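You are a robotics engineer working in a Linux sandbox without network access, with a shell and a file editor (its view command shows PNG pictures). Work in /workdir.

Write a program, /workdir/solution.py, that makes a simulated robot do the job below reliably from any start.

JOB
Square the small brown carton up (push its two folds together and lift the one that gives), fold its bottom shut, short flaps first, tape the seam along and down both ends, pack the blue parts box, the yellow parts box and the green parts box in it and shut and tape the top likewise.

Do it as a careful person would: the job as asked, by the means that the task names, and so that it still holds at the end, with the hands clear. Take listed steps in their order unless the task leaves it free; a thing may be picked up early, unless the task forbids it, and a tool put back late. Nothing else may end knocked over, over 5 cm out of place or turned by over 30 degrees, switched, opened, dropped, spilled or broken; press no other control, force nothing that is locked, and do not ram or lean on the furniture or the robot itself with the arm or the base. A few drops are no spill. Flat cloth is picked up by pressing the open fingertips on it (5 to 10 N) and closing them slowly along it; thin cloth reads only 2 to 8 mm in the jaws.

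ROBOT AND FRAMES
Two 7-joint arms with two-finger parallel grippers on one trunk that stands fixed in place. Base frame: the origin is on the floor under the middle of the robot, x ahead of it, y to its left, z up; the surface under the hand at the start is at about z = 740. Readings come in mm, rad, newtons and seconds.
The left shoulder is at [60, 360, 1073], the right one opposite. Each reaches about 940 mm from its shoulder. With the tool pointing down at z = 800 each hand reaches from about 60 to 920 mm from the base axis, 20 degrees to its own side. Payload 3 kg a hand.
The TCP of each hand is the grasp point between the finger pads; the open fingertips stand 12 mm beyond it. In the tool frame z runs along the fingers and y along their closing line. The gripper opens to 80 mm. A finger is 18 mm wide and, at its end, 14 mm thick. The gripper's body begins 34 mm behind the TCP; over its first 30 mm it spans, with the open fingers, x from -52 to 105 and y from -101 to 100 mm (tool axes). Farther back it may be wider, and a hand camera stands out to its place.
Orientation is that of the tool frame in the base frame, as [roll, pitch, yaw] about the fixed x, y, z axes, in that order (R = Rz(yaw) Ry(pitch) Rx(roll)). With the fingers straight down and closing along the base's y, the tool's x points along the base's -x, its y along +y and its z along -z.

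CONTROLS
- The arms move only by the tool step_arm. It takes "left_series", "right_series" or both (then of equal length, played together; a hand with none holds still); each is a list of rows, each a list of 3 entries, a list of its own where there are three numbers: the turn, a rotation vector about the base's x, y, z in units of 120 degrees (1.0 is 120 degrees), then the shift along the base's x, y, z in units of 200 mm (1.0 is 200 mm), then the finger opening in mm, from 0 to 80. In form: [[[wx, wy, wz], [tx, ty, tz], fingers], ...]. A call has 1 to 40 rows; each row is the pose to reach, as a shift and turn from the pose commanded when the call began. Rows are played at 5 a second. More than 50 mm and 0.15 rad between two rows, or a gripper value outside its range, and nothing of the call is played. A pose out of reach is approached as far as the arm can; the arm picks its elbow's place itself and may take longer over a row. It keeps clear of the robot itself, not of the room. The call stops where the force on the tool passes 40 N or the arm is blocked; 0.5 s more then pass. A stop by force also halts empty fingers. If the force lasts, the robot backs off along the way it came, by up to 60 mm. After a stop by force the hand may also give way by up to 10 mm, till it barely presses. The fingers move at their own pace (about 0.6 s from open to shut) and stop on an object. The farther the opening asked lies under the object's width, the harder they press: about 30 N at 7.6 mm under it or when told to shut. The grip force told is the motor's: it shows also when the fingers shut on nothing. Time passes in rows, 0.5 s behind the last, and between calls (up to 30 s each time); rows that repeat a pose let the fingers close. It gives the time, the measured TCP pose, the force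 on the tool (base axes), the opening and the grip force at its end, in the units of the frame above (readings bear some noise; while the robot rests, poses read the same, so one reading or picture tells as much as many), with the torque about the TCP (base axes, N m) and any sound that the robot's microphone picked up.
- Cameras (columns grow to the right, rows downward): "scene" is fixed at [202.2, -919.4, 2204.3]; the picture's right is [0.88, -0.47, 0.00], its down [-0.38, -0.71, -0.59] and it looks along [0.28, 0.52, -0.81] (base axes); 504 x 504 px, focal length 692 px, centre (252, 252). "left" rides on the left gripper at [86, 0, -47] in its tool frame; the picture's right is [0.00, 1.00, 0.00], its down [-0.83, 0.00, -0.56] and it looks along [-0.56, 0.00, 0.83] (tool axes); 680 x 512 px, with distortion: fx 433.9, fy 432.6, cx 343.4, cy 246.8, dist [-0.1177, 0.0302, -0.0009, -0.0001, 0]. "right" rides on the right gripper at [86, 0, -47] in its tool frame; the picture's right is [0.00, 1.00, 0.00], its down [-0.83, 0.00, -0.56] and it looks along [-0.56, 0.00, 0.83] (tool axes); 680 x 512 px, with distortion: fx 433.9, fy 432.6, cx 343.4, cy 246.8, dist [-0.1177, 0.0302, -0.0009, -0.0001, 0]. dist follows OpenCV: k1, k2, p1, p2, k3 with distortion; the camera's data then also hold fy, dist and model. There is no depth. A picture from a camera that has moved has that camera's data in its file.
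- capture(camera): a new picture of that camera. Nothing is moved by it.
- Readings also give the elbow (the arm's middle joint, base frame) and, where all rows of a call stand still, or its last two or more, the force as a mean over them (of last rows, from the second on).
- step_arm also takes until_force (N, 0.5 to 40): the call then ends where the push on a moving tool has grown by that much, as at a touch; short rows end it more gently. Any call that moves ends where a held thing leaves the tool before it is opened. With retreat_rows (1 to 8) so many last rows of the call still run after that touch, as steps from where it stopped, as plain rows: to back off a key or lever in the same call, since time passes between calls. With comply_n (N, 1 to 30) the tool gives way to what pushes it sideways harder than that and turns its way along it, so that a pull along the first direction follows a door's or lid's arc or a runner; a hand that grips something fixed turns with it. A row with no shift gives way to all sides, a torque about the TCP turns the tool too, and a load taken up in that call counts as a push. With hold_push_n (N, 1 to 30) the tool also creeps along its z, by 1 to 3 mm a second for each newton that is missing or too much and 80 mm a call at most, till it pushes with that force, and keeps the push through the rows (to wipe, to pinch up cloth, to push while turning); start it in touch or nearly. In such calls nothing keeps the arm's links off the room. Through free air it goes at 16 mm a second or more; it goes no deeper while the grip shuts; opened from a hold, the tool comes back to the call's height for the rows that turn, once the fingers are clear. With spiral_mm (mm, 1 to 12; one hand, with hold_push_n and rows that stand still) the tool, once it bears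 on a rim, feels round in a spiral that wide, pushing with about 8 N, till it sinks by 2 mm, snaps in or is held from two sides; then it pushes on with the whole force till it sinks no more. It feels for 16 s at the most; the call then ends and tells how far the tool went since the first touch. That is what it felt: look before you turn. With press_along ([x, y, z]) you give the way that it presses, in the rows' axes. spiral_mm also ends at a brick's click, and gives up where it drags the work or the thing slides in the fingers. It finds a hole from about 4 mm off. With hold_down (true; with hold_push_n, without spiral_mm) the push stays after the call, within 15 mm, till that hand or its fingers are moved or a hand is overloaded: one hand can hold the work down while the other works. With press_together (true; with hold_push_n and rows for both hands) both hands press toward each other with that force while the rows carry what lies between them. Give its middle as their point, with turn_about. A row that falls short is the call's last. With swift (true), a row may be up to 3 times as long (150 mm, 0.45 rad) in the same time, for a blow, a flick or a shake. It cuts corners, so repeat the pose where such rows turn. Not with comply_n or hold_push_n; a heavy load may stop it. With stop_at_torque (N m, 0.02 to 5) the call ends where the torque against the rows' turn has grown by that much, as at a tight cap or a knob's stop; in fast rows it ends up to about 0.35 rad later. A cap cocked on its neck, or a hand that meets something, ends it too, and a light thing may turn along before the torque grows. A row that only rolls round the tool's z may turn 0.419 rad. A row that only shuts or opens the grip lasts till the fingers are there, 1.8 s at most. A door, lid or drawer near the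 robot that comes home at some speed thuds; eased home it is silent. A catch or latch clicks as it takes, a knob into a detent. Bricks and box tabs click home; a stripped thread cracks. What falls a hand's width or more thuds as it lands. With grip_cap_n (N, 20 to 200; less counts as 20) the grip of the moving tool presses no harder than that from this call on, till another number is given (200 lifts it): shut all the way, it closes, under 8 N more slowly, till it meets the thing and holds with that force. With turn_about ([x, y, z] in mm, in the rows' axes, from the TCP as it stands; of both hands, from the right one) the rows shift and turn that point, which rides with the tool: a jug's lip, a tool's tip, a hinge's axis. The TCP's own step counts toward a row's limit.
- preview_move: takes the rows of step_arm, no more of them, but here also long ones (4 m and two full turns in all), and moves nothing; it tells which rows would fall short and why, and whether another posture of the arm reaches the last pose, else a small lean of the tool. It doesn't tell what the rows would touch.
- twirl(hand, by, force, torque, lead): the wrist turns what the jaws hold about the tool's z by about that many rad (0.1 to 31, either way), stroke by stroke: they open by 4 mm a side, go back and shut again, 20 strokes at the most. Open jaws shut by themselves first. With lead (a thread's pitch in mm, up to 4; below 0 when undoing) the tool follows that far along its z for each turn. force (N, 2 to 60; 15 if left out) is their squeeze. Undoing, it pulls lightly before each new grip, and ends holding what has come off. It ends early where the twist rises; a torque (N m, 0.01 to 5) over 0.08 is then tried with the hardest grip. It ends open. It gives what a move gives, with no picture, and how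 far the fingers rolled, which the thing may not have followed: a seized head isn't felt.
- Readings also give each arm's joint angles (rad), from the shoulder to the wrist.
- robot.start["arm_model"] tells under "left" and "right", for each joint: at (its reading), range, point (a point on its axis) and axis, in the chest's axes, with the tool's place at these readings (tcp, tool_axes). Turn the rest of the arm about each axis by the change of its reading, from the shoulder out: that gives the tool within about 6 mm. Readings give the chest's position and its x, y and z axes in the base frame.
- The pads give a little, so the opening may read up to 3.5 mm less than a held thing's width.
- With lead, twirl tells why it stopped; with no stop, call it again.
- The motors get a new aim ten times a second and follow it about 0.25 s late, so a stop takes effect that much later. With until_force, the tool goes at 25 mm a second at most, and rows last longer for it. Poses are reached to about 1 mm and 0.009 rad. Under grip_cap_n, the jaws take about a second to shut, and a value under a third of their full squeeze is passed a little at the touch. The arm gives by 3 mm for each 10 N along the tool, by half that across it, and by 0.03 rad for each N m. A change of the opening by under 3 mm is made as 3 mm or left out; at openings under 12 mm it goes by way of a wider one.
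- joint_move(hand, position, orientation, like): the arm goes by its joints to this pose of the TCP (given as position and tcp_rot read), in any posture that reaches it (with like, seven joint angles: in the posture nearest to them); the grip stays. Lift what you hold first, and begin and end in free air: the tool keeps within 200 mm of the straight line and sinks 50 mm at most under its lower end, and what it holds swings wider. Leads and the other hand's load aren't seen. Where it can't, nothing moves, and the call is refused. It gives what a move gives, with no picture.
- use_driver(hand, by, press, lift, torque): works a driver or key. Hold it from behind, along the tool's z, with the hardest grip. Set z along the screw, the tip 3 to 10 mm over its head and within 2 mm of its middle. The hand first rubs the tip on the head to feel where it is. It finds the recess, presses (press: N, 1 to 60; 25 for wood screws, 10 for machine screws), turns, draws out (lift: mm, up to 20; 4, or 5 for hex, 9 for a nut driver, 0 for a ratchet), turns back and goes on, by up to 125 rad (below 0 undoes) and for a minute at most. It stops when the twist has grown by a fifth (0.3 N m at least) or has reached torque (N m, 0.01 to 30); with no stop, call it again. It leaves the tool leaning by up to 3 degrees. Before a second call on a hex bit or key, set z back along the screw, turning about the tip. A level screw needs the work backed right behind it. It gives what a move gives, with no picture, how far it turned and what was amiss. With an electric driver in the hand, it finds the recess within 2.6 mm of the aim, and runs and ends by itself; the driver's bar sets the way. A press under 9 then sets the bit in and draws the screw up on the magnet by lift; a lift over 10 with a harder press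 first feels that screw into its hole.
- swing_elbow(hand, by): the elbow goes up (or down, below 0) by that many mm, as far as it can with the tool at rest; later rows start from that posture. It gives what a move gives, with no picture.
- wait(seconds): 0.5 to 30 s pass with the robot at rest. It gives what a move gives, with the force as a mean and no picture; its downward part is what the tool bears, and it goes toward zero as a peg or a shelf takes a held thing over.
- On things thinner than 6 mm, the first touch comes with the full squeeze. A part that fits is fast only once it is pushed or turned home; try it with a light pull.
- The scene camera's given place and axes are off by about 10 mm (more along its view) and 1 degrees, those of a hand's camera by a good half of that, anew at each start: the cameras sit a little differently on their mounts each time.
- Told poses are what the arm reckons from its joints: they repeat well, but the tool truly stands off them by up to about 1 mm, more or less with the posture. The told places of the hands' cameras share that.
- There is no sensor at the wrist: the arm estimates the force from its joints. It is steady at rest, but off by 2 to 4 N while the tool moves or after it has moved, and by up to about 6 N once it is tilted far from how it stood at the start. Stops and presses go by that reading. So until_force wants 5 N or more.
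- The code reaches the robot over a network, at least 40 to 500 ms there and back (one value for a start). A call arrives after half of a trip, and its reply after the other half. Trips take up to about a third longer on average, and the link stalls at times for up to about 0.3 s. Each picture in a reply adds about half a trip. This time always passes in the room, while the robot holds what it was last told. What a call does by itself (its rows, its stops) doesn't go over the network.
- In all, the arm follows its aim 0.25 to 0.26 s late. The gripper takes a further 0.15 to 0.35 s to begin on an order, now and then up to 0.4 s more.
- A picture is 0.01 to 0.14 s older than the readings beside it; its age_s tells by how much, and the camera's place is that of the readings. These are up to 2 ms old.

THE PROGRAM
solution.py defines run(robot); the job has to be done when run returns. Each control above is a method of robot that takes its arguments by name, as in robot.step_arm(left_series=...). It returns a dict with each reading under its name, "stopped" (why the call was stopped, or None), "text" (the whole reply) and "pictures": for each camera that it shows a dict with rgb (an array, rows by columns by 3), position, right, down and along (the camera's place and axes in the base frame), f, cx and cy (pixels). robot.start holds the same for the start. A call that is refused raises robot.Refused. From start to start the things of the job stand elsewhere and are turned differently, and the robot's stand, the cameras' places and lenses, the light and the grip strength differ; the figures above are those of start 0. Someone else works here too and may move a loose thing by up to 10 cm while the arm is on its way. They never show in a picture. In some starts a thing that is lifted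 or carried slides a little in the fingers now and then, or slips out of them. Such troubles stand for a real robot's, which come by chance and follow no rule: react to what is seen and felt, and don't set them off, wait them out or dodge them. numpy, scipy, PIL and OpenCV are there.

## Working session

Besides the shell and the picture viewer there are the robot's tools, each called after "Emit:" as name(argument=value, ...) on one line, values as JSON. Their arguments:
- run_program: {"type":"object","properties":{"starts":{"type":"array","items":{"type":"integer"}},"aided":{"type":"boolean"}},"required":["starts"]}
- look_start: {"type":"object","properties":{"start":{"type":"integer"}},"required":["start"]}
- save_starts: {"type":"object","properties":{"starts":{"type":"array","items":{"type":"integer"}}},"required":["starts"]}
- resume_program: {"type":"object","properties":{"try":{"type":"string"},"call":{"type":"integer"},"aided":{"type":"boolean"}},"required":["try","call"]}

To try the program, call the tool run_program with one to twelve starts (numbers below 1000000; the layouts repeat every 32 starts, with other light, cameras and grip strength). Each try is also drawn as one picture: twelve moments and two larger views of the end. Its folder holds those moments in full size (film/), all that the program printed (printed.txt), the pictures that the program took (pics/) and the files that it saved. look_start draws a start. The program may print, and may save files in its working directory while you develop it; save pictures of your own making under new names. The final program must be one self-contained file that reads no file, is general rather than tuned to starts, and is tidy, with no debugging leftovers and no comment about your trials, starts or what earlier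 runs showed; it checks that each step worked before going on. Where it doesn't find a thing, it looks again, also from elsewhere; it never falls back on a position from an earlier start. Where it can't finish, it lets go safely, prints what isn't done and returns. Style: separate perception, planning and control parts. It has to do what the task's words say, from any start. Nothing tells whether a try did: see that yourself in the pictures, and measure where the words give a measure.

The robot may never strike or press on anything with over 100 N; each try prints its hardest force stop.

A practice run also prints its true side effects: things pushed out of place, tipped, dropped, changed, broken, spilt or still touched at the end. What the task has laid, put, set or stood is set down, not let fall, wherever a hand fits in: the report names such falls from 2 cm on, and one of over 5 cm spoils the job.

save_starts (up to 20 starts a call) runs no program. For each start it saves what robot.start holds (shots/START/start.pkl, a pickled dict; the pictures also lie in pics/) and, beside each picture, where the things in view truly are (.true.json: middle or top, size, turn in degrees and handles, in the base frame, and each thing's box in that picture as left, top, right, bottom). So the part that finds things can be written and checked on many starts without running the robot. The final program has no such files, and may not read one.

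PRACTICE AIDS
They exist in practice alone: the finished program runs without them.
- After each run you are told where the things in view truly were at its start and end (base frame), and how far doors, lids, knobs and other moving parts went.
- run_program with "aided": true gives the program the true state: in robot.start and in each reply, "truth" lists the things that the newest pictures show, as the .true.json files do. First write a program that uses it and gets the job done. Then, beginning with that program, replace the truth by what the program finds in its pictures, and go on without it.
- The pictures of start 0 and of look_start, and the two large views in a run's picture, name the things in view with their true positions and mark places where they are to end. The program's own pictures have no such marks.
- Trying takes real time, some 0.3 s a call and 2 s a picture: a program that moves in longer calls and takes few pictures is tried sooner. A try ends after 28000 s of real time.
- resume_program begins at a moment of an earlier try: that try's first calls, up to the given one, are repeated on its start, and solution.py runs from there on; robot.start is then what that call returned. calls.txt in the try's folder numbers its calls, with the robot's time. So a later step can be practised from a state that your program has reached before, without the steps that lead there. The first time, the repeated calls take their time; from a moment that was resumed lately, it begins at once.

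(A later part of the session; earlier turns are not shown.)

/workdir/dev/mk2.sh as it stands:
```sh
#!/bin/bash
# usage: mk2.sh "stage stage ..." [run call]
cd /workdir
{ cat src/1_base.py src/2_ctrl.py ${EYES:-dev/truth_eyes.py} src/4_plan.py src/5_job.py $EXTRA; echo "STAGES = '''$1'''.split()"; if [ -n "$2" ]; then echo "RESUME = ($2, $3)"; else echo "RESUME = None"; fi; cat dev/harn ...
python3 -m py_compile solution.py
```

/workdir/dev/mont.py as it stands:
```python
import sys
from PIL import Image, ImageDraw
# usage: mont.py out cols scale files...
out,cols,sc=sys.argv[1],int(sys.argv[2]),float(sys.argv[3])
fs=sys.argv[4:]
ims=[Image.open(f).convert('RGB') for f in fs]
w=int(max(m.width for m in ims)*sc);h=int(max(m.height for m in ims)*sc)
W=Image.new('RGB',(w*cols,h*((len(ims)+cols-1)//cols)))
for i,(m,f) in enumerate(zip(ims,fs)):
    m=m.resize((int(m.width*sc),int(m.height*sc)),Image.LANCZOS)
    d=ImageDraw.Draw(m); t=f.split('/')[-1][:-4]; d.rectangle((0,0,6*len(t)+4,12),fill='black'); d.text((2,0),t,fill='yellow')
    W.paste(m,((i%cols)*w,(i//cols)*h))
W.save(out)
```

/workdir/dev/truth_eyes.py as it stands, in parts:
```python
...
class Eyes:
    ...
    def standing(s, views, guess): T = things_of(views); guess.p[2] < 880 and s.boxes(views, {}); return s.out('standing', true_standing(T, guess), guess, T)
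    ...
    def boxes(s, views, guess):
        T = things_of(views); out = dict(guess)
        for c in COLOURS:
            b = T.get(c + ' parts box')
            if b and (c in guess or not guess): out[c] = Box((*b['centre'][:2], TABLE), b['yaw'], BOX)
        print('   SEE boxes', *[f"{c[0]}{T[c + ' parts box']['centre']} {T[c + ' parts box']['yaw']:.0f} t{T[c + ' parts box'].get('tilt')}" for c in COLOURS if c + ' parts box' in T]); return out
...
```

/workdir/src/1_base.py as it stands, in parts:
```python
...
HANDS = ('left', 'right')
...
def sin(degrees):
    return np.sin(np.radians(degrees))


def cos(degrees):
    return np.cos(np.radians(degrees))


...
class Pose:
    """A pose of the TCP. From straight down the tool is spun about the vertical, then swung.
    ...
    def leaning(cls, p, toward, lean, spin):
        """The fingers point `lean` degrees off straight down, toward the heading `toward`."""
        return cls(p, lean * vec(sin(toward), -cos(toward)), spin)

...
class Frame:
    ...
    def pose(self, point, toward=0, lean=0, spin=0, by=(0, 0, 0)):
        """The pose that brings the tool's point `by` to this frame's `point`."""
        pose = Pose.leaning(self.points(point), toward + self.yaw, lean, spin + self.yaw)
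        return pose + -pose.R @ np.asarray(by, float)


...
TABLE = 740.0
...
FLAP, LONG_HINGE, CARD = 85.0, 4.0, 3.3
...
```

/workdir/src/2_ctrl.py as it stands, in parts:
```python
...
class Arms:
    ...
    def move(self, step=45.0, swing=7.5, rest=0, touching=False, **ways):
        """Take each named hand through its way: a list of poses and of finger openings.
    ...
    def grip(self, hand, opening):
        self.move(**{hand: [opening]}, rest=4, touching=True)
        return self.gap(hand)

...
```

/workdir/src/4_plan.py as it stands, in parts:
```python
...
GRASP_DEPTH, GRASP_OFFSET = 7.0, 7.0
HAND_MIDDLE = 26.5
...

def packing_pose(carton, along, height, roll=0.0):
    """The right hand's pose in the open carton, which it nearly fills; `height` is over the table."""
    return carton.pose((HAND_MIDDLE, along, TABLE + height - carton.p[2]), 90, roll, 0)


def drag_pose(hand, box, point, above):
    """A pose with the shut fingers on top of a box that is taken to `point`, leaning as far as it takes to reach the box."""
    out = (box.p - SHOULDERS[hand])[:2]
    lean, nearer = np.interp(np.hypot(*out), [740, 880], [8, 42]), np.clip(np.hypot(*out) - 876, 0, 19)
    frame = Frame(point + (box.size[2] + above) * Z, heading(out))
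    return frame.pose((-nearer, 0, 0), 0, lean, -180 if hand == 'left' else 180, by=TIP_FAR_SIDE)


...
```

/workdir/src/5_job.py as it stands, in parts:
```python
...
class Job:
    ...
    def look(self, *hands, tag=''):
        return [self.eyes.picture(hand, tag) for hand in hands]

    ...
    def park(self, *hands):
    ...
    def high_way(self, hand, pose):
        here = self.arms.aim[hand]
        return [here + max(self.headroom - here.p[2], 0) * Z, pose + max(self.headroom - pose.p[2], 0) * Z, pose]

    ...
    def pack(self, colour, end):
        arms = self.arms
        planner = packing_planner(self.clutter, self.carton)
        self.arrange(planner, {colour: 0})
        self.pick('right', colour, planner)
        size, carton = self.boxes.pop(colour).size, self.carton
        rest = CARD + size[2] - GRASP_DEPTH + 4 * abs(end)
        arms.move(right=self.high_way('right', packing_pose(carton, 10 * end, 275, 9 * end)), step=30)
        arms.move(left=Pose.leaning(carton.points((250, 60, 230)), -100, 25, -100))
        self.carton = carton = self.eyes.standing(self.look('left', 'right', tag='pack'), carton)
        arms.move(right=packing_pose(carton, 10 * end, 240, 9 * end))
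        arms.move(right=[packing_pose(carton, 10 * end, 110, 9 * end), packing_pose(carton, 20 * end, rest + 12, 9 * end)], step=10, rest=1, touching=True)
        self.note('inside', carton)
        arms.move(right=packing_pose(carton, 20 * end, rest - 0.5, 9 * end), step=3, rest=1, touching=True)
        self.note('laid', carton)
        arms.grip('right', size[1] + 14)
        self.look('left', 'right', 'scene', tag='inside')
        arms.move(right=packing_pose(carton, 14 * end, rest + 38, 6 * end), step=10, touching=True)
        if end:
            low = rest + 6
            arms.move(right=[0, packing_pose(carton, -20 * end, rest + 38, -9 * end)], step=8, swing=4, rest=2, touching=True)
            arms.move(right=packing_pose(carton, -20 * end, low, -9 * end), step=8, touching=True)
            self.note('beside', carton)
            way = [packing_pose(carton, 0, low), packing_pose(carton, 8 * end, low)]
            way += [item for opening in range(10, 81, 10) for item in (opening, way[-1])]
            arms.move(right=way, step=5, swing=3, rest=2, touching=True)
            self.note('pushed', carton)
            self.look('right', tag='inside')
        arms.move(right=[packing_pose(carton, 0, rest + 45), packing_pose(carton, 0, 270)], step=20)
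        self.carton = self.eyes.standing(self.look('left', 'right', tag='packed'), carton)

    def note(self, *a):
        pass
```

```bash
cd /workdir; grep -v "SEE boxes" runs/054_start10/printed.txt | cut -c1-190 | head -24; ls runs/054_start10/*.png | tr '\n' ' '; python3 dev/mont.py /tmp/m.png 4 0.62 runs/054_start10/v*_upright*.png runs/054_start10/v1*_pack_*.png runs/054_start10/v*_inside*.png  runs/054_start10/v*_packed*.png runs/054_start10/v2*_pack_l*.png runs/054_start10/v*trouble*.png
```

```text
== turn_over @147 t=343 [-0.3  1.   1.2  1.5 -0.   0.8 -1.3] [-0.9  0.7  0.7  1.6 -0.5  1.  -0.1]
   SEE standing [ 676. -226.  923.] 77.3 bbf=90 fbf=90 ftf=1 lbf=90 lw=88 rbf=90 rw=88
[152] clamped | l lag[10.2 -2.4 -0.2] F[13.7  4.3 -2. ] g80.0 | r lag[-9.1 -3.5 -1. ] F[-13.6  -0.5  -0.3] g0.0 Mx-9 j4=2.00
[153] aloft | l lag[10.4 -1.9 -0.8] F[14.4  6.8 -0.5] g80.0 | r lag[-9.4 -4.1 -1. ] F[-14.7   0.8  -2.3] g0.0 Mx-1 j4=2.02
[154] rolled | l lag[10.6 -2.9 -1.4] F[12.8  3.8 -1.9] g80.0 | r lag[-9.1 -3.2 -1.5] F[-13.6   1.8  -2.8] g0.0 Mx16 j4=1.99
   FLIP [ 701.5 -214.   939. ] 90.0
[156] rolled | l lag[10.5 -3.3 -2. ] F[12.8  4.9 -4.5] g80.0 | r lag[-9.3 -2.9 -1. ] F[-14.5   0.7  -3.2] g0.0 Mx1 j4=1.98
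   FLIP [ 673.  -209.5  909.5] -180.0
[158] low | l lag[10.1 -2.4 -1.2] F[12.5  4.  -0.8] g80.0 | r lag[-9.3 -2.9 -0.8] F[-13.4   0.4  -2.9] g0.0 Mx7 j4=1.93
   FLIP [ 673.  -209.5  805.5] -180.0
[160] down | l lag[10.7 -2.9  0.5] F[14.6  4.   0.5] g80.0 | r lag[-8.6 -3.   2.5] F[-12.8   1.4   6.6] g0.0 Mx2 j4=1.91
   SEE standing [ 671.  -210.   839.6] 80.3 bbf=90 fbf=90 ftf=1 lbf=90 lw=88 rbf=90 rw=88
== pack('blue',1) @165 t=381 [-0.7 -0.5  0.6  2.4  0.3  1.1 -0.6] [-1.  -0.1  0.9  2.   0.1  1.1  1. ]
[165] [(np.str_('blue'), 'lift', 'left', [740.0, -6.0])] | l lag[0. 0. 0.] F[ 0.3 -0.7 -0.3] g80.0 | r lag[0. 0. 0.] F[-0.5 -0.5  0.1] g0.0
[167] parked right [-0.9 -0.4  0.4  2.4  0.2  1.1 -0.6] [-0.5 -0.3 -0.   2.4 -0.   1.1 -0.5] [ 449.6 -560.3 1080.1] | l lag[ 0.2 -0.4 -0.1] F[ 0.1  0.8 -0.8] g80.0 | r lag[0. 0. 0.] F[0.5 0.
[173] picked | l lag[0.  0.2 0.1] F[ 0.2  0.2 -1. ] g50.9 | r lag[ 0.5  0.4 -0.2] F[0.5 1.2 0.8] g0.0
[176] set | l lag[ 0.3 -0.4  0.8] F[ 1.1 -0.5  2.2] g50.9 | r lag[ 0.5  0.4 -0.1] F[0.1 0.1 0.6] g0.0
[181] parked left [-0.9 -0.6  0.8  2.4  0.4  1.2 -0.8] [ 0.  -0.4 -0.   2.5 -0.   1.1 -0.4] [ 479.6  378.7 1079.4] | l lag[0. 0. 0.] F[ 1.8  0.1 -0.4] g65.9 | r lag[ 0.5  0.2 -0.3] F[ 0.8  1
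[187] picked | l lag[-0.3  0.1  0.2] F[ 0.2  0.6 -1.4] g65.9 | r lag[ 0.1 -0.1  0.2] F[-0.5  0.1 -0.2] g50.9
   SEE standing [ 671.  -210.   839.6] 80.3 bbf=90 fbf=90 ftf=1 lbf=90 lw=88 rbf=90 rw=88
[193] inside | l lag[ 0.7  0.5 -0.5] F[-2.5 -0.8  0.3] g65.9 | r lag[-0.2  0.2 -0.1] F[-0.7 -2.2 -0.3] g50.9 Mx41 j4=1.79
[194] laid | l lag[ 0.7  0.5 -0.5] F[-2.5 -0.8  0.2] g65.9 | r lag[0.3 0.2 0.6] F[ 0.7 -0.9 -0.8] g50.9 Mx30 j4=1.78
[201] beside | l lag[ 0.4  0.9 -0.1] F[-0.6  0.3 -0.5] g65.9 | r lag[ 1.2 -2.3  5.3] F[ 1.6  0.7 -0.2] g0.0 Mx-11 j4=1.85
[202] pushed | l lag[ 0.3  0.4 -0.4] F[-2.7 -0.4  0. ] g65.9 | r lag[ 0.   0.1 -0.4] F[-1.1 -0.8  0.1] g80.0 Mx15 j4=1.85
runs/054_start10/film.png runs/054_start10/v149_taped_l.png runs/054_start10/v150_taped_r.png runs/054_start10/v155_flip_s.png runs/054_start10/v157_flip_s.png runs/054_start10/v159_flip_s.png runs/054_start10/v163_upright_l.png runs/054_start10/v164_upright_r.png runs/054_start10/v169_boxes_l.png runs/054_start10/v171_boxes_l.png runs/054_start10/v175_held_l.png runs/054_start10/v179_boxes_l.png runs/054_start10/v183_boxes_r.png runs/054_start10/v185_boxes_r.png runs/054_start10/v190_pack_l.png runs/054_start10/v191_pack_r.png runs/054_start10/v196_inside_l.png runs/054_start10/v197_inside_r.png runs/054_start10/v198_inside_s.png runs/054_start10/v203_inside_r.png runs/054_start10/v205_packed_l.png runs/054_start10/v206_packed_r.png runs/054_start10/v210_boxes_l.png runs/054_start10/v212_boxes_l.png runs/054_start10/v216_held_l.png runs/054_start10/v220_boxes_l.png runs/054_start10/v223_boxes_r.png runs/054_start10/v225_boxes_r.png runs/054_start10/v230_pack_l.png runs/054_start10/v231_pack_r.png runs/054_start10/v235_trouble_s.png 
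```

View /tmp/m.png

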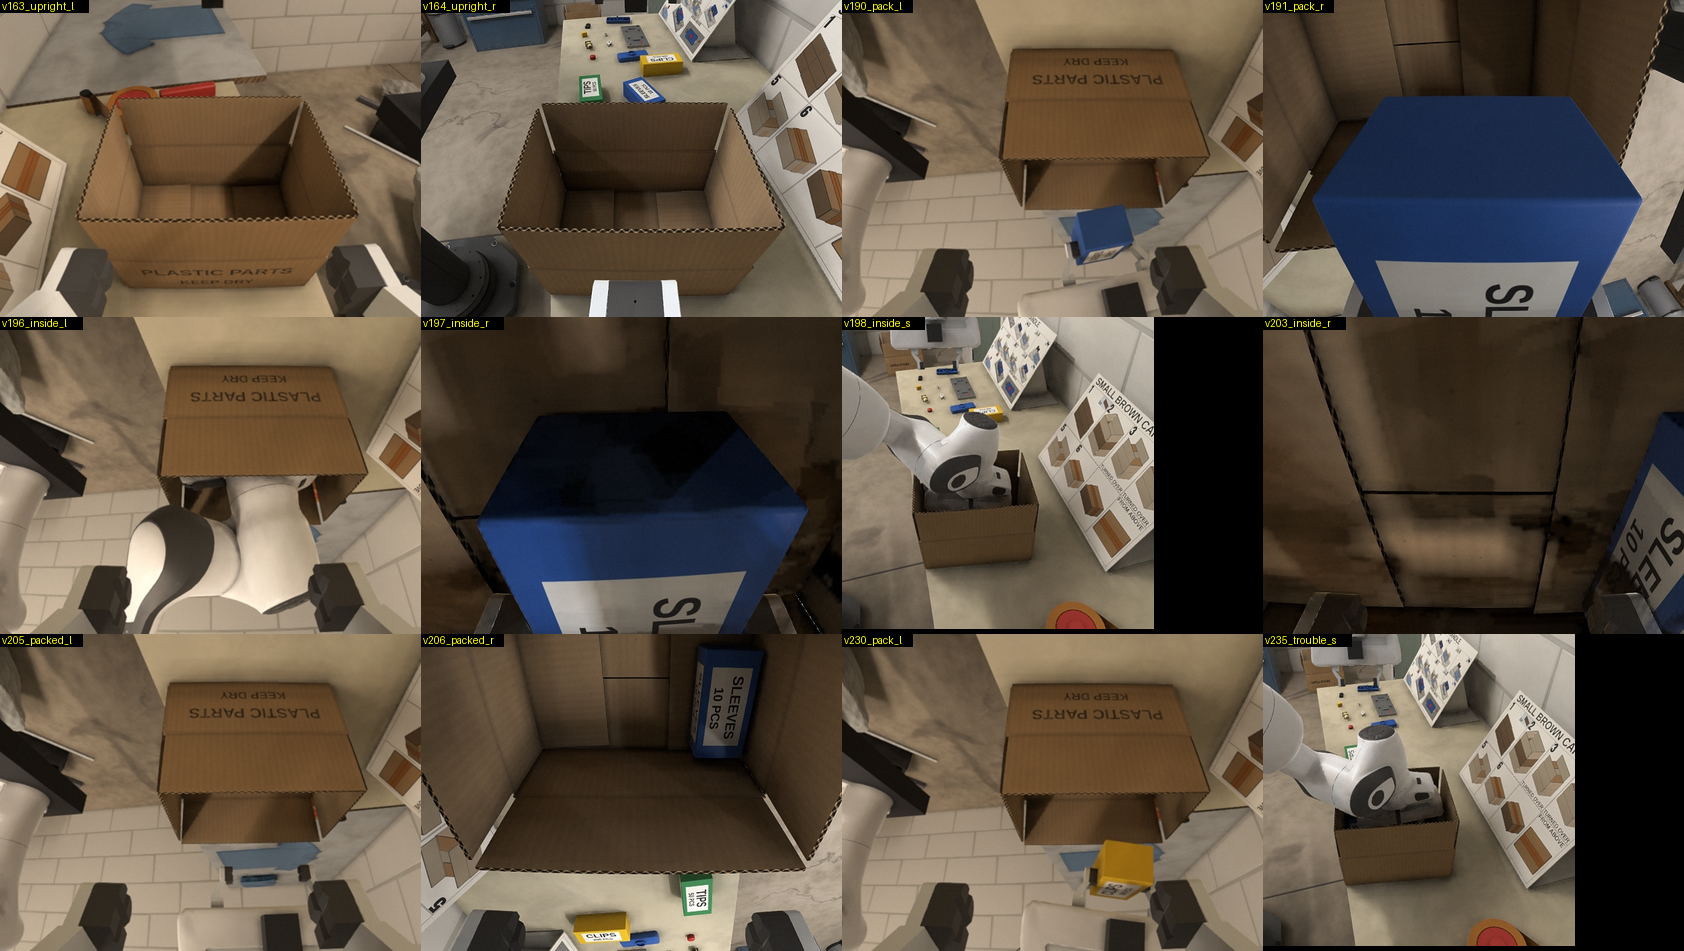

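```bash
cd /workdir; python3 - <<'E'
s=open('src/4_plan.py').read()
old=s[s.index('def packing_pose'):s.index('def drag_pose')]
new='''# How far along the seam, and with what roll, the hand gets to either end of the carton that it
# nearly fills. Rolled toward the far end, the forearm would soon meet the near flap.
PACKING = {1: (26.0, 14.0), -1: (-18.0, -3.0), 0: (0.0, 2.0)}


def packing_pose(carton, height, along, roll):
    """The right hand's pose in the open carton; `height` is over the table."""
    return carton.pose((HAND_MIDDLE, along, TABLE + height - carton.p[2]), 90, roll, 0)


'''
s=s.replace(old,new)
open('src/4_plan.py','w').write(s)
s=open('src/5_job.py').read()
a=s.index("        size, carton = self.boxes.pop(colour)"); b=s.index("    def note(")
s=s[:a]+'''        size, carton = self.boxes.pop(colour).size, self.carton
        along, roll = PACKING[end]
        rest = CARD + (size[2] - GRASP_DEPTH) * cos(roll) + size[1] / 2 * sin(abs(roll)) + 2.7 * (end < 0)
        arms.move(right=self.high_way('right', packing_pose(carton, 285, roll, roll)), step=30)
        arms.move(left=[Pose((560, 230, 1100), spin=-20), carton.pose((260, 20, 210), -180, 70, 0)])
        self.carton = carton = self.eyes.standing(self.look('left', 'right', tag='pack'), carton)
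        arms.move(right=packing_pose(carton, 245, roll, roll))
        touched = arms.move(right=[packing_pose(carton, 110, roll, roll), packing_pose(carton, rest + 14, along, roll)], step=5, rest=1, touching=True, until_force=10)
        self.note(f'inside {touched}', carton)
        touched = arms.move(right=packing_pose(carton, rest - 1, along, roll), step=3, rest=1, touching=True, until_force=8)
        self.note(f'laid {touched}', carton)
        arms.grip('right', size[1] + 16)
        self.look('right', tag='inside')
        arms.move(right=packing_pose(carton, rest + 36, along - 4 * end, roll), step=10, touching=True)
        if end:
            beside, low = PACKING[-end], 42
            arms.move(right=[0, packing_pose(carton, 78, *beside)], step=8, swing=4, rest=2, touching=True)
            arms.move(right=packing_pose(carton, 52, *beside), step=6, touching=True)
            self.note('beside', carton)
            way = [packing_pose(carton, 48, 4 * -end, 3), packing_pose(carton, low, 9 * end, 2)]
            way += [item for opening in range(10, 81, 10) for item in (opening, way[-1])]
            arms.move(right=way, step=5, swing=3, rest=2, touching=True)
            self.note('pushed', carton)
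            self.look('right', tag='inside')
        arms.move(right=[packing_pose(carton, 85, 0, 0), packing_pose(carton, 270, 0, 0)], step=20)
        self.carton = self.eyes.standing(self.look('left', 'right', tag='packed'), carton)

'''+s[b:]
open('src/5_job.py','w').write(s)
E
dev/mk2.sh "$(cat dev/ALL)" 54 165
```

```text
(no output)
```

Emit:
resume_program(try="runs/054_start10", call=165, aided=true)

```text
start 10: the program ran to its end; ended at 769 s after 164 calls; force stops 0; side effects: none; picture: runs/055_start10/film.png
truly, at the start (base frame, mm): small brown carton middle [730.0, -100.0, 742.0], turned -90.0 degrees; blue parts box middle [915.0, 106.0, 760.0], turned 109.0 degrees; small brown carton inside top [685.0, -100.0, 828.0], turned -90.0 degrees; yellow parts box middle [658.0, 217.0, 760.0], turned 137.0 degrees; green parts box middle [815.0, 119.0, 760.0], turned 89.0 degrees; small brown carton back bottom flap middle [636.0, -270.0, 752.0], turned to 0.0 degrees (shut 90.0, open 0.0); small brown carton right bottom flap middle [640.0, -305.0, 745.0], turned to -0.0 degrees (shut 90.0, open 0.0); small brown carton back wall middle [730.0, -270.0, 752.0], turned to 178.0 degrees (shut 90.0, open 0.0); small brown carton right wall middle [730.0, -305.0, 745.0], turned to 2.0 degrees (shut 90.0, open 0.0); small brown carton front bottom flap middle [636.0, -100.0, 742.0], turned to 0.0 degrees (shut 90.0, open 0.0); small brown carton left bottom flap middle [640.0, -65.0, 749.0], turned to 0.0 degrees (shut 90.0, open 0.0); red button middle [640.0, 380.0, 746.0], turned -90.0 degrees; small brown carton back top flap middle [824.0, -270.0, 752.0], turned to 0.0 degrees (shut 90.0, open 0.0); small brown carton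 right top flap middle [820.0, -305.0, 745.0], turned to -0.0 degrees (shut 90.0, open 0.0); cream shaft socket middle [633.0, 459.0, 750.0], turned -80.0 degrees; small brown carton left wall middle [730.0, -65.0, 749.0], turned to 2.0 degrees (shut 90.0, open 0.0)
truly, at the end (base frame, mm): small brown carton middle [651.0, -309.0, 792.0], turned 174.0 degrees; small brown carton back top flap middle [663.0, -179.0, 843.0], turned to 90.3 degrees (shut 90.0, open 0.0); red tape gun middle [756.0, -522.0, 769.0], turned 5.0 degrees; small brown carton back wall middle [668.0, -136.0, 792.0], turned to 90.8 degrees (shut 90.0, open 0.0); small brown carton right top flap middle [581.0, -214.0, 839.0], turned to 90.0 degrees (shut 90.0, open 0.0); small brown carton front top flap middle [656.0, -266.0, 843.0], turned to 90.2 degrees (shut 90.0, open 0.0); small brown carton right wall middle [538.0, -210.0, 792.0], turned to 89.2 degrees (shut 90.0, open 0.0); small brown carton left wall middle [781.0, -235.0, 792.0], turned to 89.2 degrees (shut 90.0, open 0.0); small brown carton front bottom flap middle [656.0, -266.0, 742.0], turned to 90.0 degrees (shut 90.0, open 0.0); leaflet middle [1024.0, -185.0, 873.0], turned -90.0 degrees
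truly, parts that move: small brown carton back bottom flap turns from 90 (shut) to 0 (open) degrees: 0 at the start, 0 to 90.3 on the way, 90 at the end; small brown carton right bottom flap turns from 90 (shut) to 0 (open) degrees: -0 at the start, -0 to 90 on the way, 89.7 at the end; small brown carton back wall turns from 90 (shut) to 0 (open) degrees: 178 at the start, 90.7 to 178 on the way, 90.8 at the end; small brown carton right wall turns from 90 (shut) to 0 (open) degrees: 2 at the start, 2 to 89.3 on the way, 89.2 at the end; small brown carton front bottom flap turns from 90 (shut) to 0 (open) degrees: 0 at the start, 0 to 90.2 on the way, 90 at the end; small brown carton left bottom flap turns from 90 (shut) to 0 (open) degrees: 0 at the start, 0 to 90 on the way, 89.7 at the end; small brown carton back top flap turns from 90 (shut) to 0 (open) degrees: 0 at the start, 0 to 90.3 on the way, 90.3 at the end; small brown carton right top flap turns from 90 (shut) to 0 (open) degrees: -0 at the start, -0 to 118.5 on the way, 90 at the end
0, -202.0, 763.0] 83 t0
   SEE standing [ 659.5 -222.5  839.6] 84.2 bbf=90 btf=41 fbf=90 ftf=44 lbf=90 ltf=88 lw=89 rbf=90 rtf=87 rw=89
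[299] longs held | l lag[ 1.2 -1.3 11.1] F[ 0.7  2.4 16.9] g80.0 | r lag[-0.3  0.3  0.4] F[-0.1  1.9 -2. ] g80.0
   SEE boxes b[573.0, -195.0, 767.0] 84 t0 y[751.0, -210.0, 767.0] 82 t0 g[661.0, -202.0, 763.0] 83 t0
   SEE standing [ 659.5 -222.5  839.6] 84.2 bbf=90 btf=90 fbf=90 ftf=90 lbf=90 ltf=90 lw=89 rbf=90 rtf=90 rw=89
== take_gun @300 t=682 [ 0.5  0.9  0.6  1.6 -2.2  1.2 -0.8] [-0.4  0.1  0.3  2.   1.   1.2  1.2]
   SEE gun [ 719.8 -543.   769. ] 5.0 
[306] gun | l lag[ 1.4 -1.3 11.1] F[ 2.3  2.1 17.3] g80.0 | r lag[0. 0. 0.] F[ 0.7  1.1 -4.5] g21.8
== tape @306 t=697 [ 0.5  0.9  0.6  1.6 -2.2  1.2 -0.8] [-0.6  0.1  0.3  2.2 -0.   0.9 -0.2]
[307] start | l lag[-1.1 -1.5 11.1] F[ 2.5 -2.1 18.2] g80.0 | r lag[0. 0. 0.] F[ 2.5 -0.6 -6.1] g21.8 Mx27 j4=1.04
[310] roll (-128, -62, 86) rip | l lag[-1.1 -1.6 11.1] F[ 2.6 -1.9 18.5] g80.0 | r lag[-0.8 -1.7  0.5] F[ 2.  -2.6 -6.5] g22.1 Mx-61 j4=1.26
[311] roll (-116, -6, 86) rip, snap, rip, rip | l lag[-1.1 -1.6 11.1] F[ 2.5 -2.  18.5] g80.0 | r lag[-1.1 -1.6 -0.1] F[ 1.9 -4.2 -6.5] g23.0 Mx-77 j4=1.37
[312] roll (-114, 15, 90) rip | l lag[-1.  -1.3 11.1] F[ 2.4 -1.4 17.6] g80.0 | r lag[ 0.7 -0.7  3.8] F[2.6 1.5 3. ] g21.8 Mx35 j4=1.32
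[313] roll (0, 15, 90) rip, rip, rip | l lag[-1.  -1.4 11. ] F[ 2.3 -1.4 17.5] g80.0 | r lag[ 1.4 -0.8  3.8] F[ 2.2 -1.4  5.6] g21.8 Mx24 j4=1.86
[319] roll (121, 15, 90) rip, rip, rip | l lag[ 1.2 -1.9 10.4] F[-1.8  0.9 21.5] g80.0 | r lag[0.6 0.9 0. ] F[ 1.9  5.1 -0.5] g21.8 Mx85 j4=2.29
[320] roll (130, -4, 22) rip | l lag[ 0.8 -1.8 10.4] F[-4.1  1.9 21. ] g80.0 | r lag[ 0.7  2.4 -0.8] F[ 2.8  6.1 -4.9] g22.1 Mx105 j4=2.81
[321] roll (124, -54, 22) rip, snap, rip | l lag[ 0.8 -1.8 10.4] F[-2.6  1.5 21.3] g80.0 | r lag[ 0.4  2.5 -1.1] F[ 2.2  8.6 -4.4] g23.0 Mx94 j4=2.72
[322] roll (215, -40, 72)  | l lag[ 0.9 -1.9 10.4] F[-2.7  1.1 21. ] g80.0 | r lag[ 0.6  0.3 -0.4] F[ 1.1  0.7 -6.1] g22.1 Mx28 j4=2.73
[323] off snap | l lag[ 1.9  0.8 10.4] F[-1.9 -3.4 20.2] g80.0 | r lag[0. 0. 0.] F[ 1.2 -0.5 -4.5] g21.8
== put_gun @324 t=760 [-0.5  1.3  1.3  1.7 -0.5  0.6 -1. ] [-0.8  0.1  0.5  2.2 -0.1  0.9 -0.2]
[326] gun down | l lag[ 0.2  0.  -0.2] F[-1.9 -2.8 -1.7] g80.0 | r lag[-0.4 -0.3  1.2] F[ 0.8 -0.1 -2.6] g21.8
   SEE gun [ 720.8 -543.   769. ] 5.0 
== end @329 t=769 [-0.5  1.3  1.3  1.7 -0.5  0.6 -1. ] [-0.7  0.6  0.5  1.6 -0.4  1.  -0.2]
```

```bash
cd /workdir; grep -v "SEE boxes\|parked\|picked\| set " runs/055_start10/printed.txt | sed 's/| l lag.*| r/| r/' | cut -c1-150 | head -44; grep -n "def inspect" -A14 dev/x1.py | cut -c1-200
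```

```text
== pack('blue',1) @165 t=381 [-0.7 -0.5  0.6  2.4  0.3  1.1 -0.6] [-1.  -0.1  0.9  2.   0.1  1.1  1. ]
[165] [(np.str_('blue'), 'lift', 'left', [740.0, -6.0])] | r lag[0.1 0.  0. ] F[-0.5 -0.5  0.1] g0.0
   SEE standing [ 671.  -210.   839.6] 80.3 bbf=90 fbf=90 ftf=1 lbf=90 lw=88 rbf=90 rw=88
[194] inside False | r lag[-0.9 -0.6 -0.5] F[-0.2 -0.7 -1.4] g50.9 Mx24 j4=1.74
[195] laid True | r lag[0. 0. 0.] F[-0.3 -1.9  1.2] g50.9 Mx32 j4=1.73
[200] beside | r lag[-0.2  0.1 -0.4] F[0.5 1.3 0. ] g0.0 Mx-15 j4=1.79
[201] pushed | r lag[-0.   0.  -0.4] F[-0.5 -0.3 -0.1] g80.0 Mx3 j4=1.83
   SEE standing [ 666.5 -209.   839.6] 80.3 bbf=90 fbf=90 ftf=1 lbf=90 lw=88 rbf=90 rw=88
== pack('yellow',-1) @205 t=462 [0.  0.6 0.2 1.6 1.2 1.3 1.1] [-0.2  0.4  0.5  1.8 -0.2  1.  -1. ]
[205] [(np.str_('yellow'), 'lift', 'left', [740.0, -6.0])] | r lag[0. 0. 0.] F[ 0.6  0.6 -0.6] g80.0
   SEE standing [ 666.5 -209.   839.6] 80.3 bbf=90 fbf=90 ftf=1 lbf=90 lw=88 rbf=90 rw=88
[233] inside False | r lag[ 0.6 -0.1  0.3] F[ 0.1 -1.  -0.2] g50.9 Mx17 j4=1.81
[234] laid False | r lag[-0.  -0.3  0.1] F[ 0.2  0.1 -0.9] g50.9 Mx9 j4=1.80
[239] beside | r lag[ 0.1 -0.1  0.2] F[-1.1 -0.8 -1. ] g0.0 Mx28 j4=1.76
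[240] pushed | r lag[ 0.4 -0.4  2. ] F[-0.5  0.9  3.7] g79.4 Mx-7 j4=1.78
   SEE standing [ 667.5 -209.   839.6] 80.3 bbf=90 fbf=90 ftf=1 lbf=90 lw=88 rbf=90 rw=88
== pack('green',0) @244 t=544 [0.  0.5 0.2 1.6 1.2 1.3 1. ] [-0.2  0.4  0.6  1.8 -0.2  1.  -1. ]
   SEE standing [ 667.5 -209.   839.6] 80.3 bbf=90 fbf=90 ftf=1 lbf=90 lw=88 rbf=90 rw=88
[258] inside False | r lag[-0.2  0.4  0.5] F[ 0.9 -0.4 -2.2] g50.9 Mx11 j4=1.82
[259] laid False | r lag[-0.4 -0.2  1.3] F[0.8 0.2 1. ] g50.9 Mx2 j4=1.81
   SEE standing [ 667.5 -209.   839.6] 80.3 bbf=90 fbf=90 ftf=1 lbf=90 lw=88 rbf=90 rw=88
== fold_short @265 t=589 [-0.   0.6  0.3  1.6  1.2  1.3  1.1] [-0.2  0.4  0.5  1.8 -0.2  1.  -1. ]
   SEE standing [ 667.5 -209.   839.6] 80.3 fbf=90 ftf=1 lbf=90 lw=88 rw=88
[271] on edge | r lag[ 0.8 -0.6  5.1] F[2.2 1.8 6.5] g0.0
[272] bent | r lag[-0.1 -0.1  0.4] F[0.3 1.9 2.3] g0.0
   SEE standing [ 675.5 -210.5  839.6] 81.4 fbf=90 ltf=62 lw=88 rbf=90 rw=88
[277] on edge | r lag[1.  0.  4.9] F[ 0.5  0.6 10. ] g0.0
[278] bent | r lag[ 0.7 -0.7  1. ] F[ 3.3 -0.5  2.4] g0.0
== fold_long @279 t=631 [-0.1 -0.4  0.1  2.5  0.   1.1 -0.4] [-0.1  0.2  0.3  2.1  0.1  0.8  1.8]
   SEE standing [ 667.  -210.5  839.6] 81.4 fbf=90 lbf=90 ltf=62 lw=88 rtf=88 rw=88
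[283] shorts held | r lag[1.7 0.2 3. ] F[3.3 2.9 3.2] g79.4
[286] long 60 | r lag[1.3 0.2 1.9] F[3.1 2.  1.5] g79.4
[288] long 90 | r lag[-0.1  0.2 -0.4] F[ 2.   1.5 -2.8] g80.0
   SEE standing [ 658.5 -213.   839.6] 80.8 bbf=90 btf=44 fbf=90 ftf=-1 lbf=90 ltf=84 lw=88 rbf=90 rtf=89 rw=88
[294] long 90 | r lag[0.  0.3 0.1] F[ 0.5  2.3 -2.3] g80.0
   SEE standing [ 659.5 -222.5  839.6] 84.2 bbf=90 btf=41 fbf=90 ftf=44 lbf=90 ltf=88 lw=89 rbf=90 rtf=87 rw=89
[299] longs held | r lag[-0.3  0.3  0.4] F[-0.1  1.9 -2. ] g80.0
   SEE standing [ 659.5 -222.5  839.6] 84.2 bbf=90 btf=90 fbf=90 ftf=90 lbf=90 ltf=90 lw=89 rbf=90 rtf=90 rw=89
== take_gun @300 t=682 [ 0.5  0.9  0.6  1.6 -2.2  1.2 -0.8] [-0.4  0.1  0.3  2.   1.   1.2  1.2]
   SEE gun [ 719.8 -543.   769. ] 5.0 
[306] gun | r lag[0. 0. 0.] F[ 0.7  1.1 -4.5] g21.8
== tape @306 t=697 [ 0.5  0.9  0.6  1.6 -2.2  1.2 -0.8] [-0.6  0.1  0.3  2.2 -0.   0.9 -0.2]
[307] start | r lag[0. 0. 0.] F[ 2.5 -0.6 -6.1] g21.8 Mx27 j4=1.04
[310] roll (-128, -62, 86) rip | r lag[-0.8 -1.7  0.5] F[ 2.  -2.6 -6.5] g22.1 Mx-61 j4=1.26
62:def inspect(self):
63-    arms, carton = self.arms, self.carton
64-    arms.move(left=[arms.aim['left'] + 80 * Z, PARKED['left']])
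65-    self.carton = carton = self.eyes.standing(self.look('scene', tag='end'), carton)
66-    arms.move(right=[Pose((700, -450, 1050), spin=50), Pose.leaning((825, -380, 990), 110, 15, 125)])
67-    self.look('right', tag='end')
68-    arms.move(right=[Pose((650, -450, 1080), spin=50), Pose((520, -260, 1080), spin=0), Pose.leaning((490, -220, 980), 0, 25, 0)])
69-    self.look('right', tag='end')
70-for f in (put_gun, inspect): setattr(Job, f.__name__, f)
```

View /workdir/runs/055_start10/film.png

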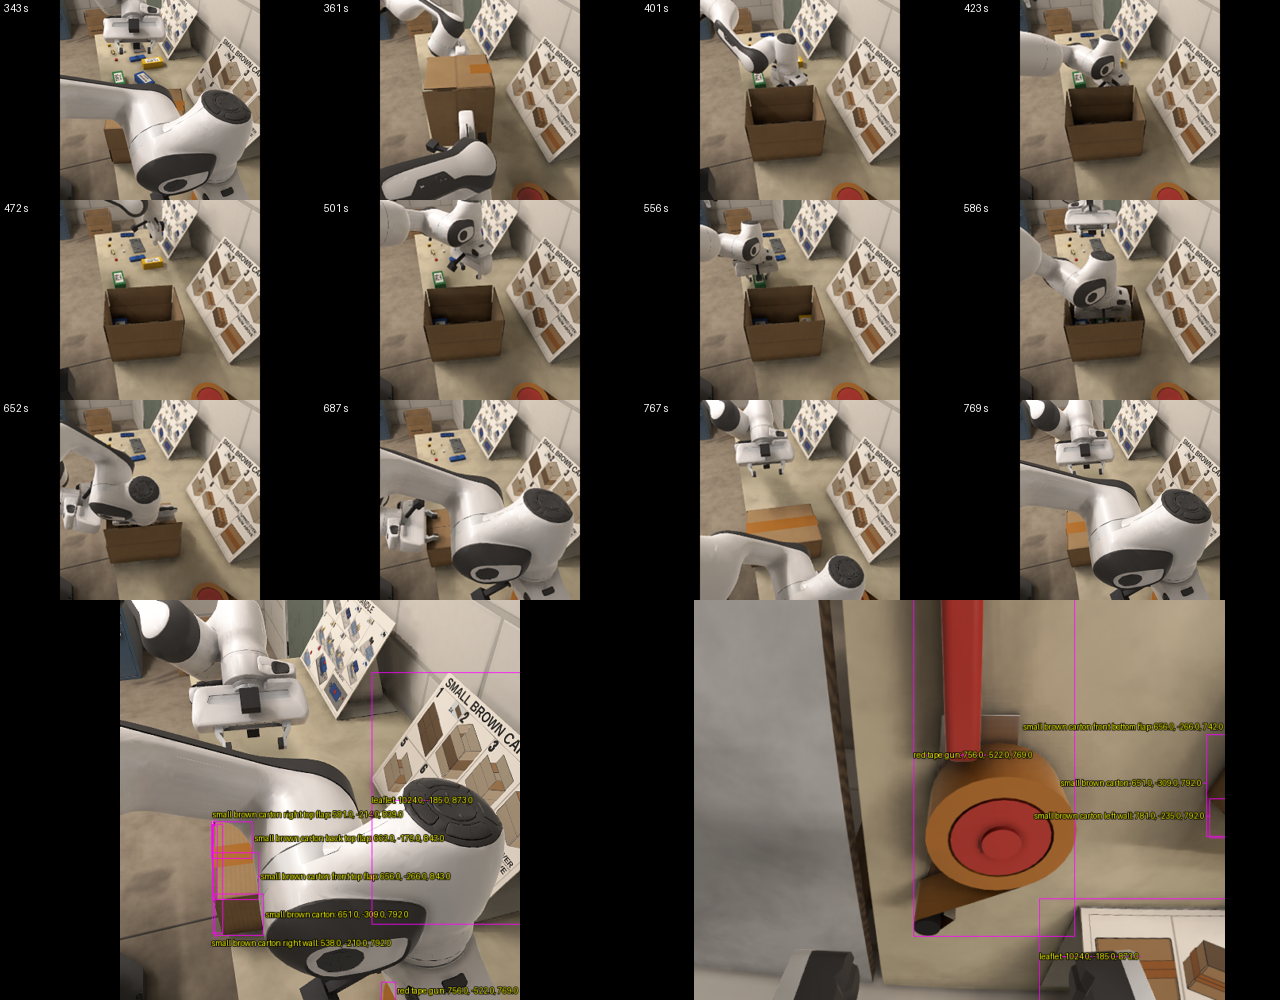

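```bash
cd /workdir; cat > dev/x3.py <<'E'

def inspect(self):
    arms, carton = self.arms, self.carton
    self.park(*HANDS)
    arms.move(right=[80, Pose((700, -450, 1050), spin=50), Pose.leaning((835, -380, 900), 110, 15, 125)])
    self.look('right', tag='end')
    arms.move(right=[Pose((700, -450, 1080), spin=50), Pose((520, -260, 1080), spin=0), Pose.leaning((470, -220, 890), 0, 25, 0)])
    self.look('right', tag='end')
Job.inspect = inspect
E
EXTRA=dev/x3.py dev/mk2.sh "$(cat dev/ALL) inspect" 55 329
```

```text
(no output)
```

Emit:
resume_program(try="runs/055_start10", call=329, aided=true)

```text
start 10: the program ran to its end; ended at 792 s after 7 calls; force stops 0; side effects: none; picture: runs/056_start10/film.png
truly, at the start (base frame, mm): small brown carton middle [730.0, -100.0, 742.0], turned -90.0 degrees; blue parts box middle [915.0, 106.0, 760.0], turned 109.0 degrees; small brown carton inside top [685.0, -100.0, 828.0], turned -90.0 degrees; yellow parts box middle [658.0, 217.0, 760.0], turned 137.0 degrees; green parts box middle [815.0, 119.0, 760.0], turned 89.0 degrees; small brown carton back bottom flap middle [636.0, -270.0, 752.0], turned to 0.0 degrees (shut 90.0, open 0.0); small brown carton right bottom flap middle [640.0, -305.0, 745.0], turned to -0.0 degrees (shut 90.0, open 0.0); small brown carton back wall middle [730.0, -270.0, 752.0], turned to 178.0 degrees (shut 90.0, open 0.0); small brown carton right wall middle [730.0, -305.0, 745.0], turned to 2.0 degrees (shut 90.0, open 0.0); small brown carton front bottom flap middle [636.0, -100.0, 742.0], turned to 0.0 degrees (shut 90.0, open 0.0); small brown carton left bottom flap middle [640.0, -65.0, 749.0], turned to 0.0 degrees (shut 90.0, open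 0.0); red button middle [640.0, 380.0, 746.0], turned -90.0 degrees; small brown carton back top flap middle [824.0, -270.0, 752.0], turned to 0.0 degrees (shut 90.0, open 0.0); small brown carton right top flap middle [820.0, -305.0, 745.0], turned to -0.0 degrees (shut 90.0, open 0.0); cream shaft socket middle [633.0, 459.0, 750.0], turned -80.0 degrees; small brown carton left wall middle [730.0, -65.0, 749.0], turned to 2.0 degrees (shut 90.0, open 0.0)
truly, at the end (base frame, mm): small brown carton middle [651.0, -309.0, 792.0], turned 174.0 degrees; small brown carton right wall middle [538.0, -210.0, 792.0], turned to 89.2 degrees (shut 90.0, open 0.0); small brown carton right top flap middle [581.0, -214.0, 839.0], turned to 90.0 degrees (shut 90.0, open 0.0); small brown carton right bottom flap middle [581.0, -214.0, 745.0], turned to 89.7 degrees (shut 90.0, open 0.0); small brown carton front top flap middle [656.0, -266.0, 843.0], turned to 90.2 degrees (shut 90.0, open 0.0); small brown carton back top flap middle [663.0, -179.0, 843.0], turned to 90.3 degrees (shut 90.0, open 0.0); small brown carton back wall middle [668.0, -136.0, 792.0], turned to 90.8 degrees (shut 90.0, open 0.0); small brown carton front bottom flap middle [656.0, -266.0, 742.0], turned to 90.0 degrees (shut 90.0, open 0.0); small brown carton back bottom flap middle [663.0, -179.0, 742.0], turned to 90.0 degrees (shut 90.0, open 0.0); small brown carton left top flap middle [738.0, -231.0, 839.0], turned to 90.0 degrees (shut 90.0, open 0.0); small brown carton left bottom flap middle [738.0, -231.0, 745.0], turned to 89.7 degrees (shut 90.0, open 0.0); small brown carton left wall middle [781.0, -235.0, 792.0], turned to 89.2 degrees (shut 90.0, open 0.0); red button middle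 [640.0, 380.0, 746.0], turned -90.0 degrees; cream shaft socket middle [633.0, 459.0, 750.0], turned -80.0 degrees; yellow lock block middle [620.0, 555.0, 748.0], turned -70.0 degrees; white catch middle [699.0, 465.0, 745.0], turned -105.0 degrees
truly, parts that move: small brown carton back bottom flap turns from 90 (shut) to 0 (open) degrees: 0 at the start, 0 to 90.1 on the way, 90 at the end; small brown carton right bottom flap turns from 90 (shut) to 0 (open) degrees: -0 at the start, -0 to 89.9 on the way, 89.7 at the end; small brown carton back wall turns from 90 (shut) to 0 (open) degrees: 178 at the start, 90.7 to 178 on the way, 90.8 at the end; small brown carton right wall turns from 90 (shut) to 0 (open) degrees: 2 at the start, 2 to 89.3 on the way, 89.2 at the end; small brown carton front bottom flap turns from 90 (shut) to 0 (open) degrees: 0 at the start, 0 to 90.1 on the way, 90 at the end; small brown carton left bottom flap turns from 90 (shut) to 0 (open) degrees: 0 at the start, 0 to 89.9 on the way, 89.7 at the end; small brown carton back top flap turns from 90 (shut) to 0 (open) degrees: 0 at the start, 0 to 90.3 on the way, 90.3 at the end; small brown carton right top flap turns from 90 (shut) to 0 (open) degrees: -0 at the start, -0 to 118.5 on the way, 90 at the end
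== inspect @329 t=769 [-0.5  1.3  1.3  1.7 -0.5  0.6 -1. ] [-0.7  0.6  0.5  1.6 -0.4  1.  -0.2]
[331] parked left [-2.1  0.7  2.2  2.4 -0.6  1.2  0.1] [-0.  -0.4 -0.   2.5 -0.   1.1 -0.4] [ 478.8  380.9 1079.5] | l lag[0. 0. 0.] F[ 1.  -0.6 -0.9] g80.0 | r lag[-0.2 -0.3  0. ] F[ 1.   0.7 -0.2] g59.8
[332] parked right [-1.  -0.4  0.5  2.4  0.2  1.1 -0.6] [-0.5 -0.3 -0.   2.4 -0.   1.1 -0.5] [ 449.2 -560.4 1080.5] | l lag[ 0.1 -0.3 -0.2] F[ 1.2 -0.2  0.3] g80.0 | r lag[0. 0. 0.] F[ 0.9  1.2 -0.7] g59.8
== end @336 t=791 [-0.  -0.4 -0.   2.5 -0.   1.1 -0.4] [-1.2  0.1  1.4  2.7 -1.4  0.1  1.6]
```

```bash
cd /workdir; python3 dev/mont.py /tmp/m.png 2 1 runs/056_start10/v*end*.png
```

```text
(no output)
```

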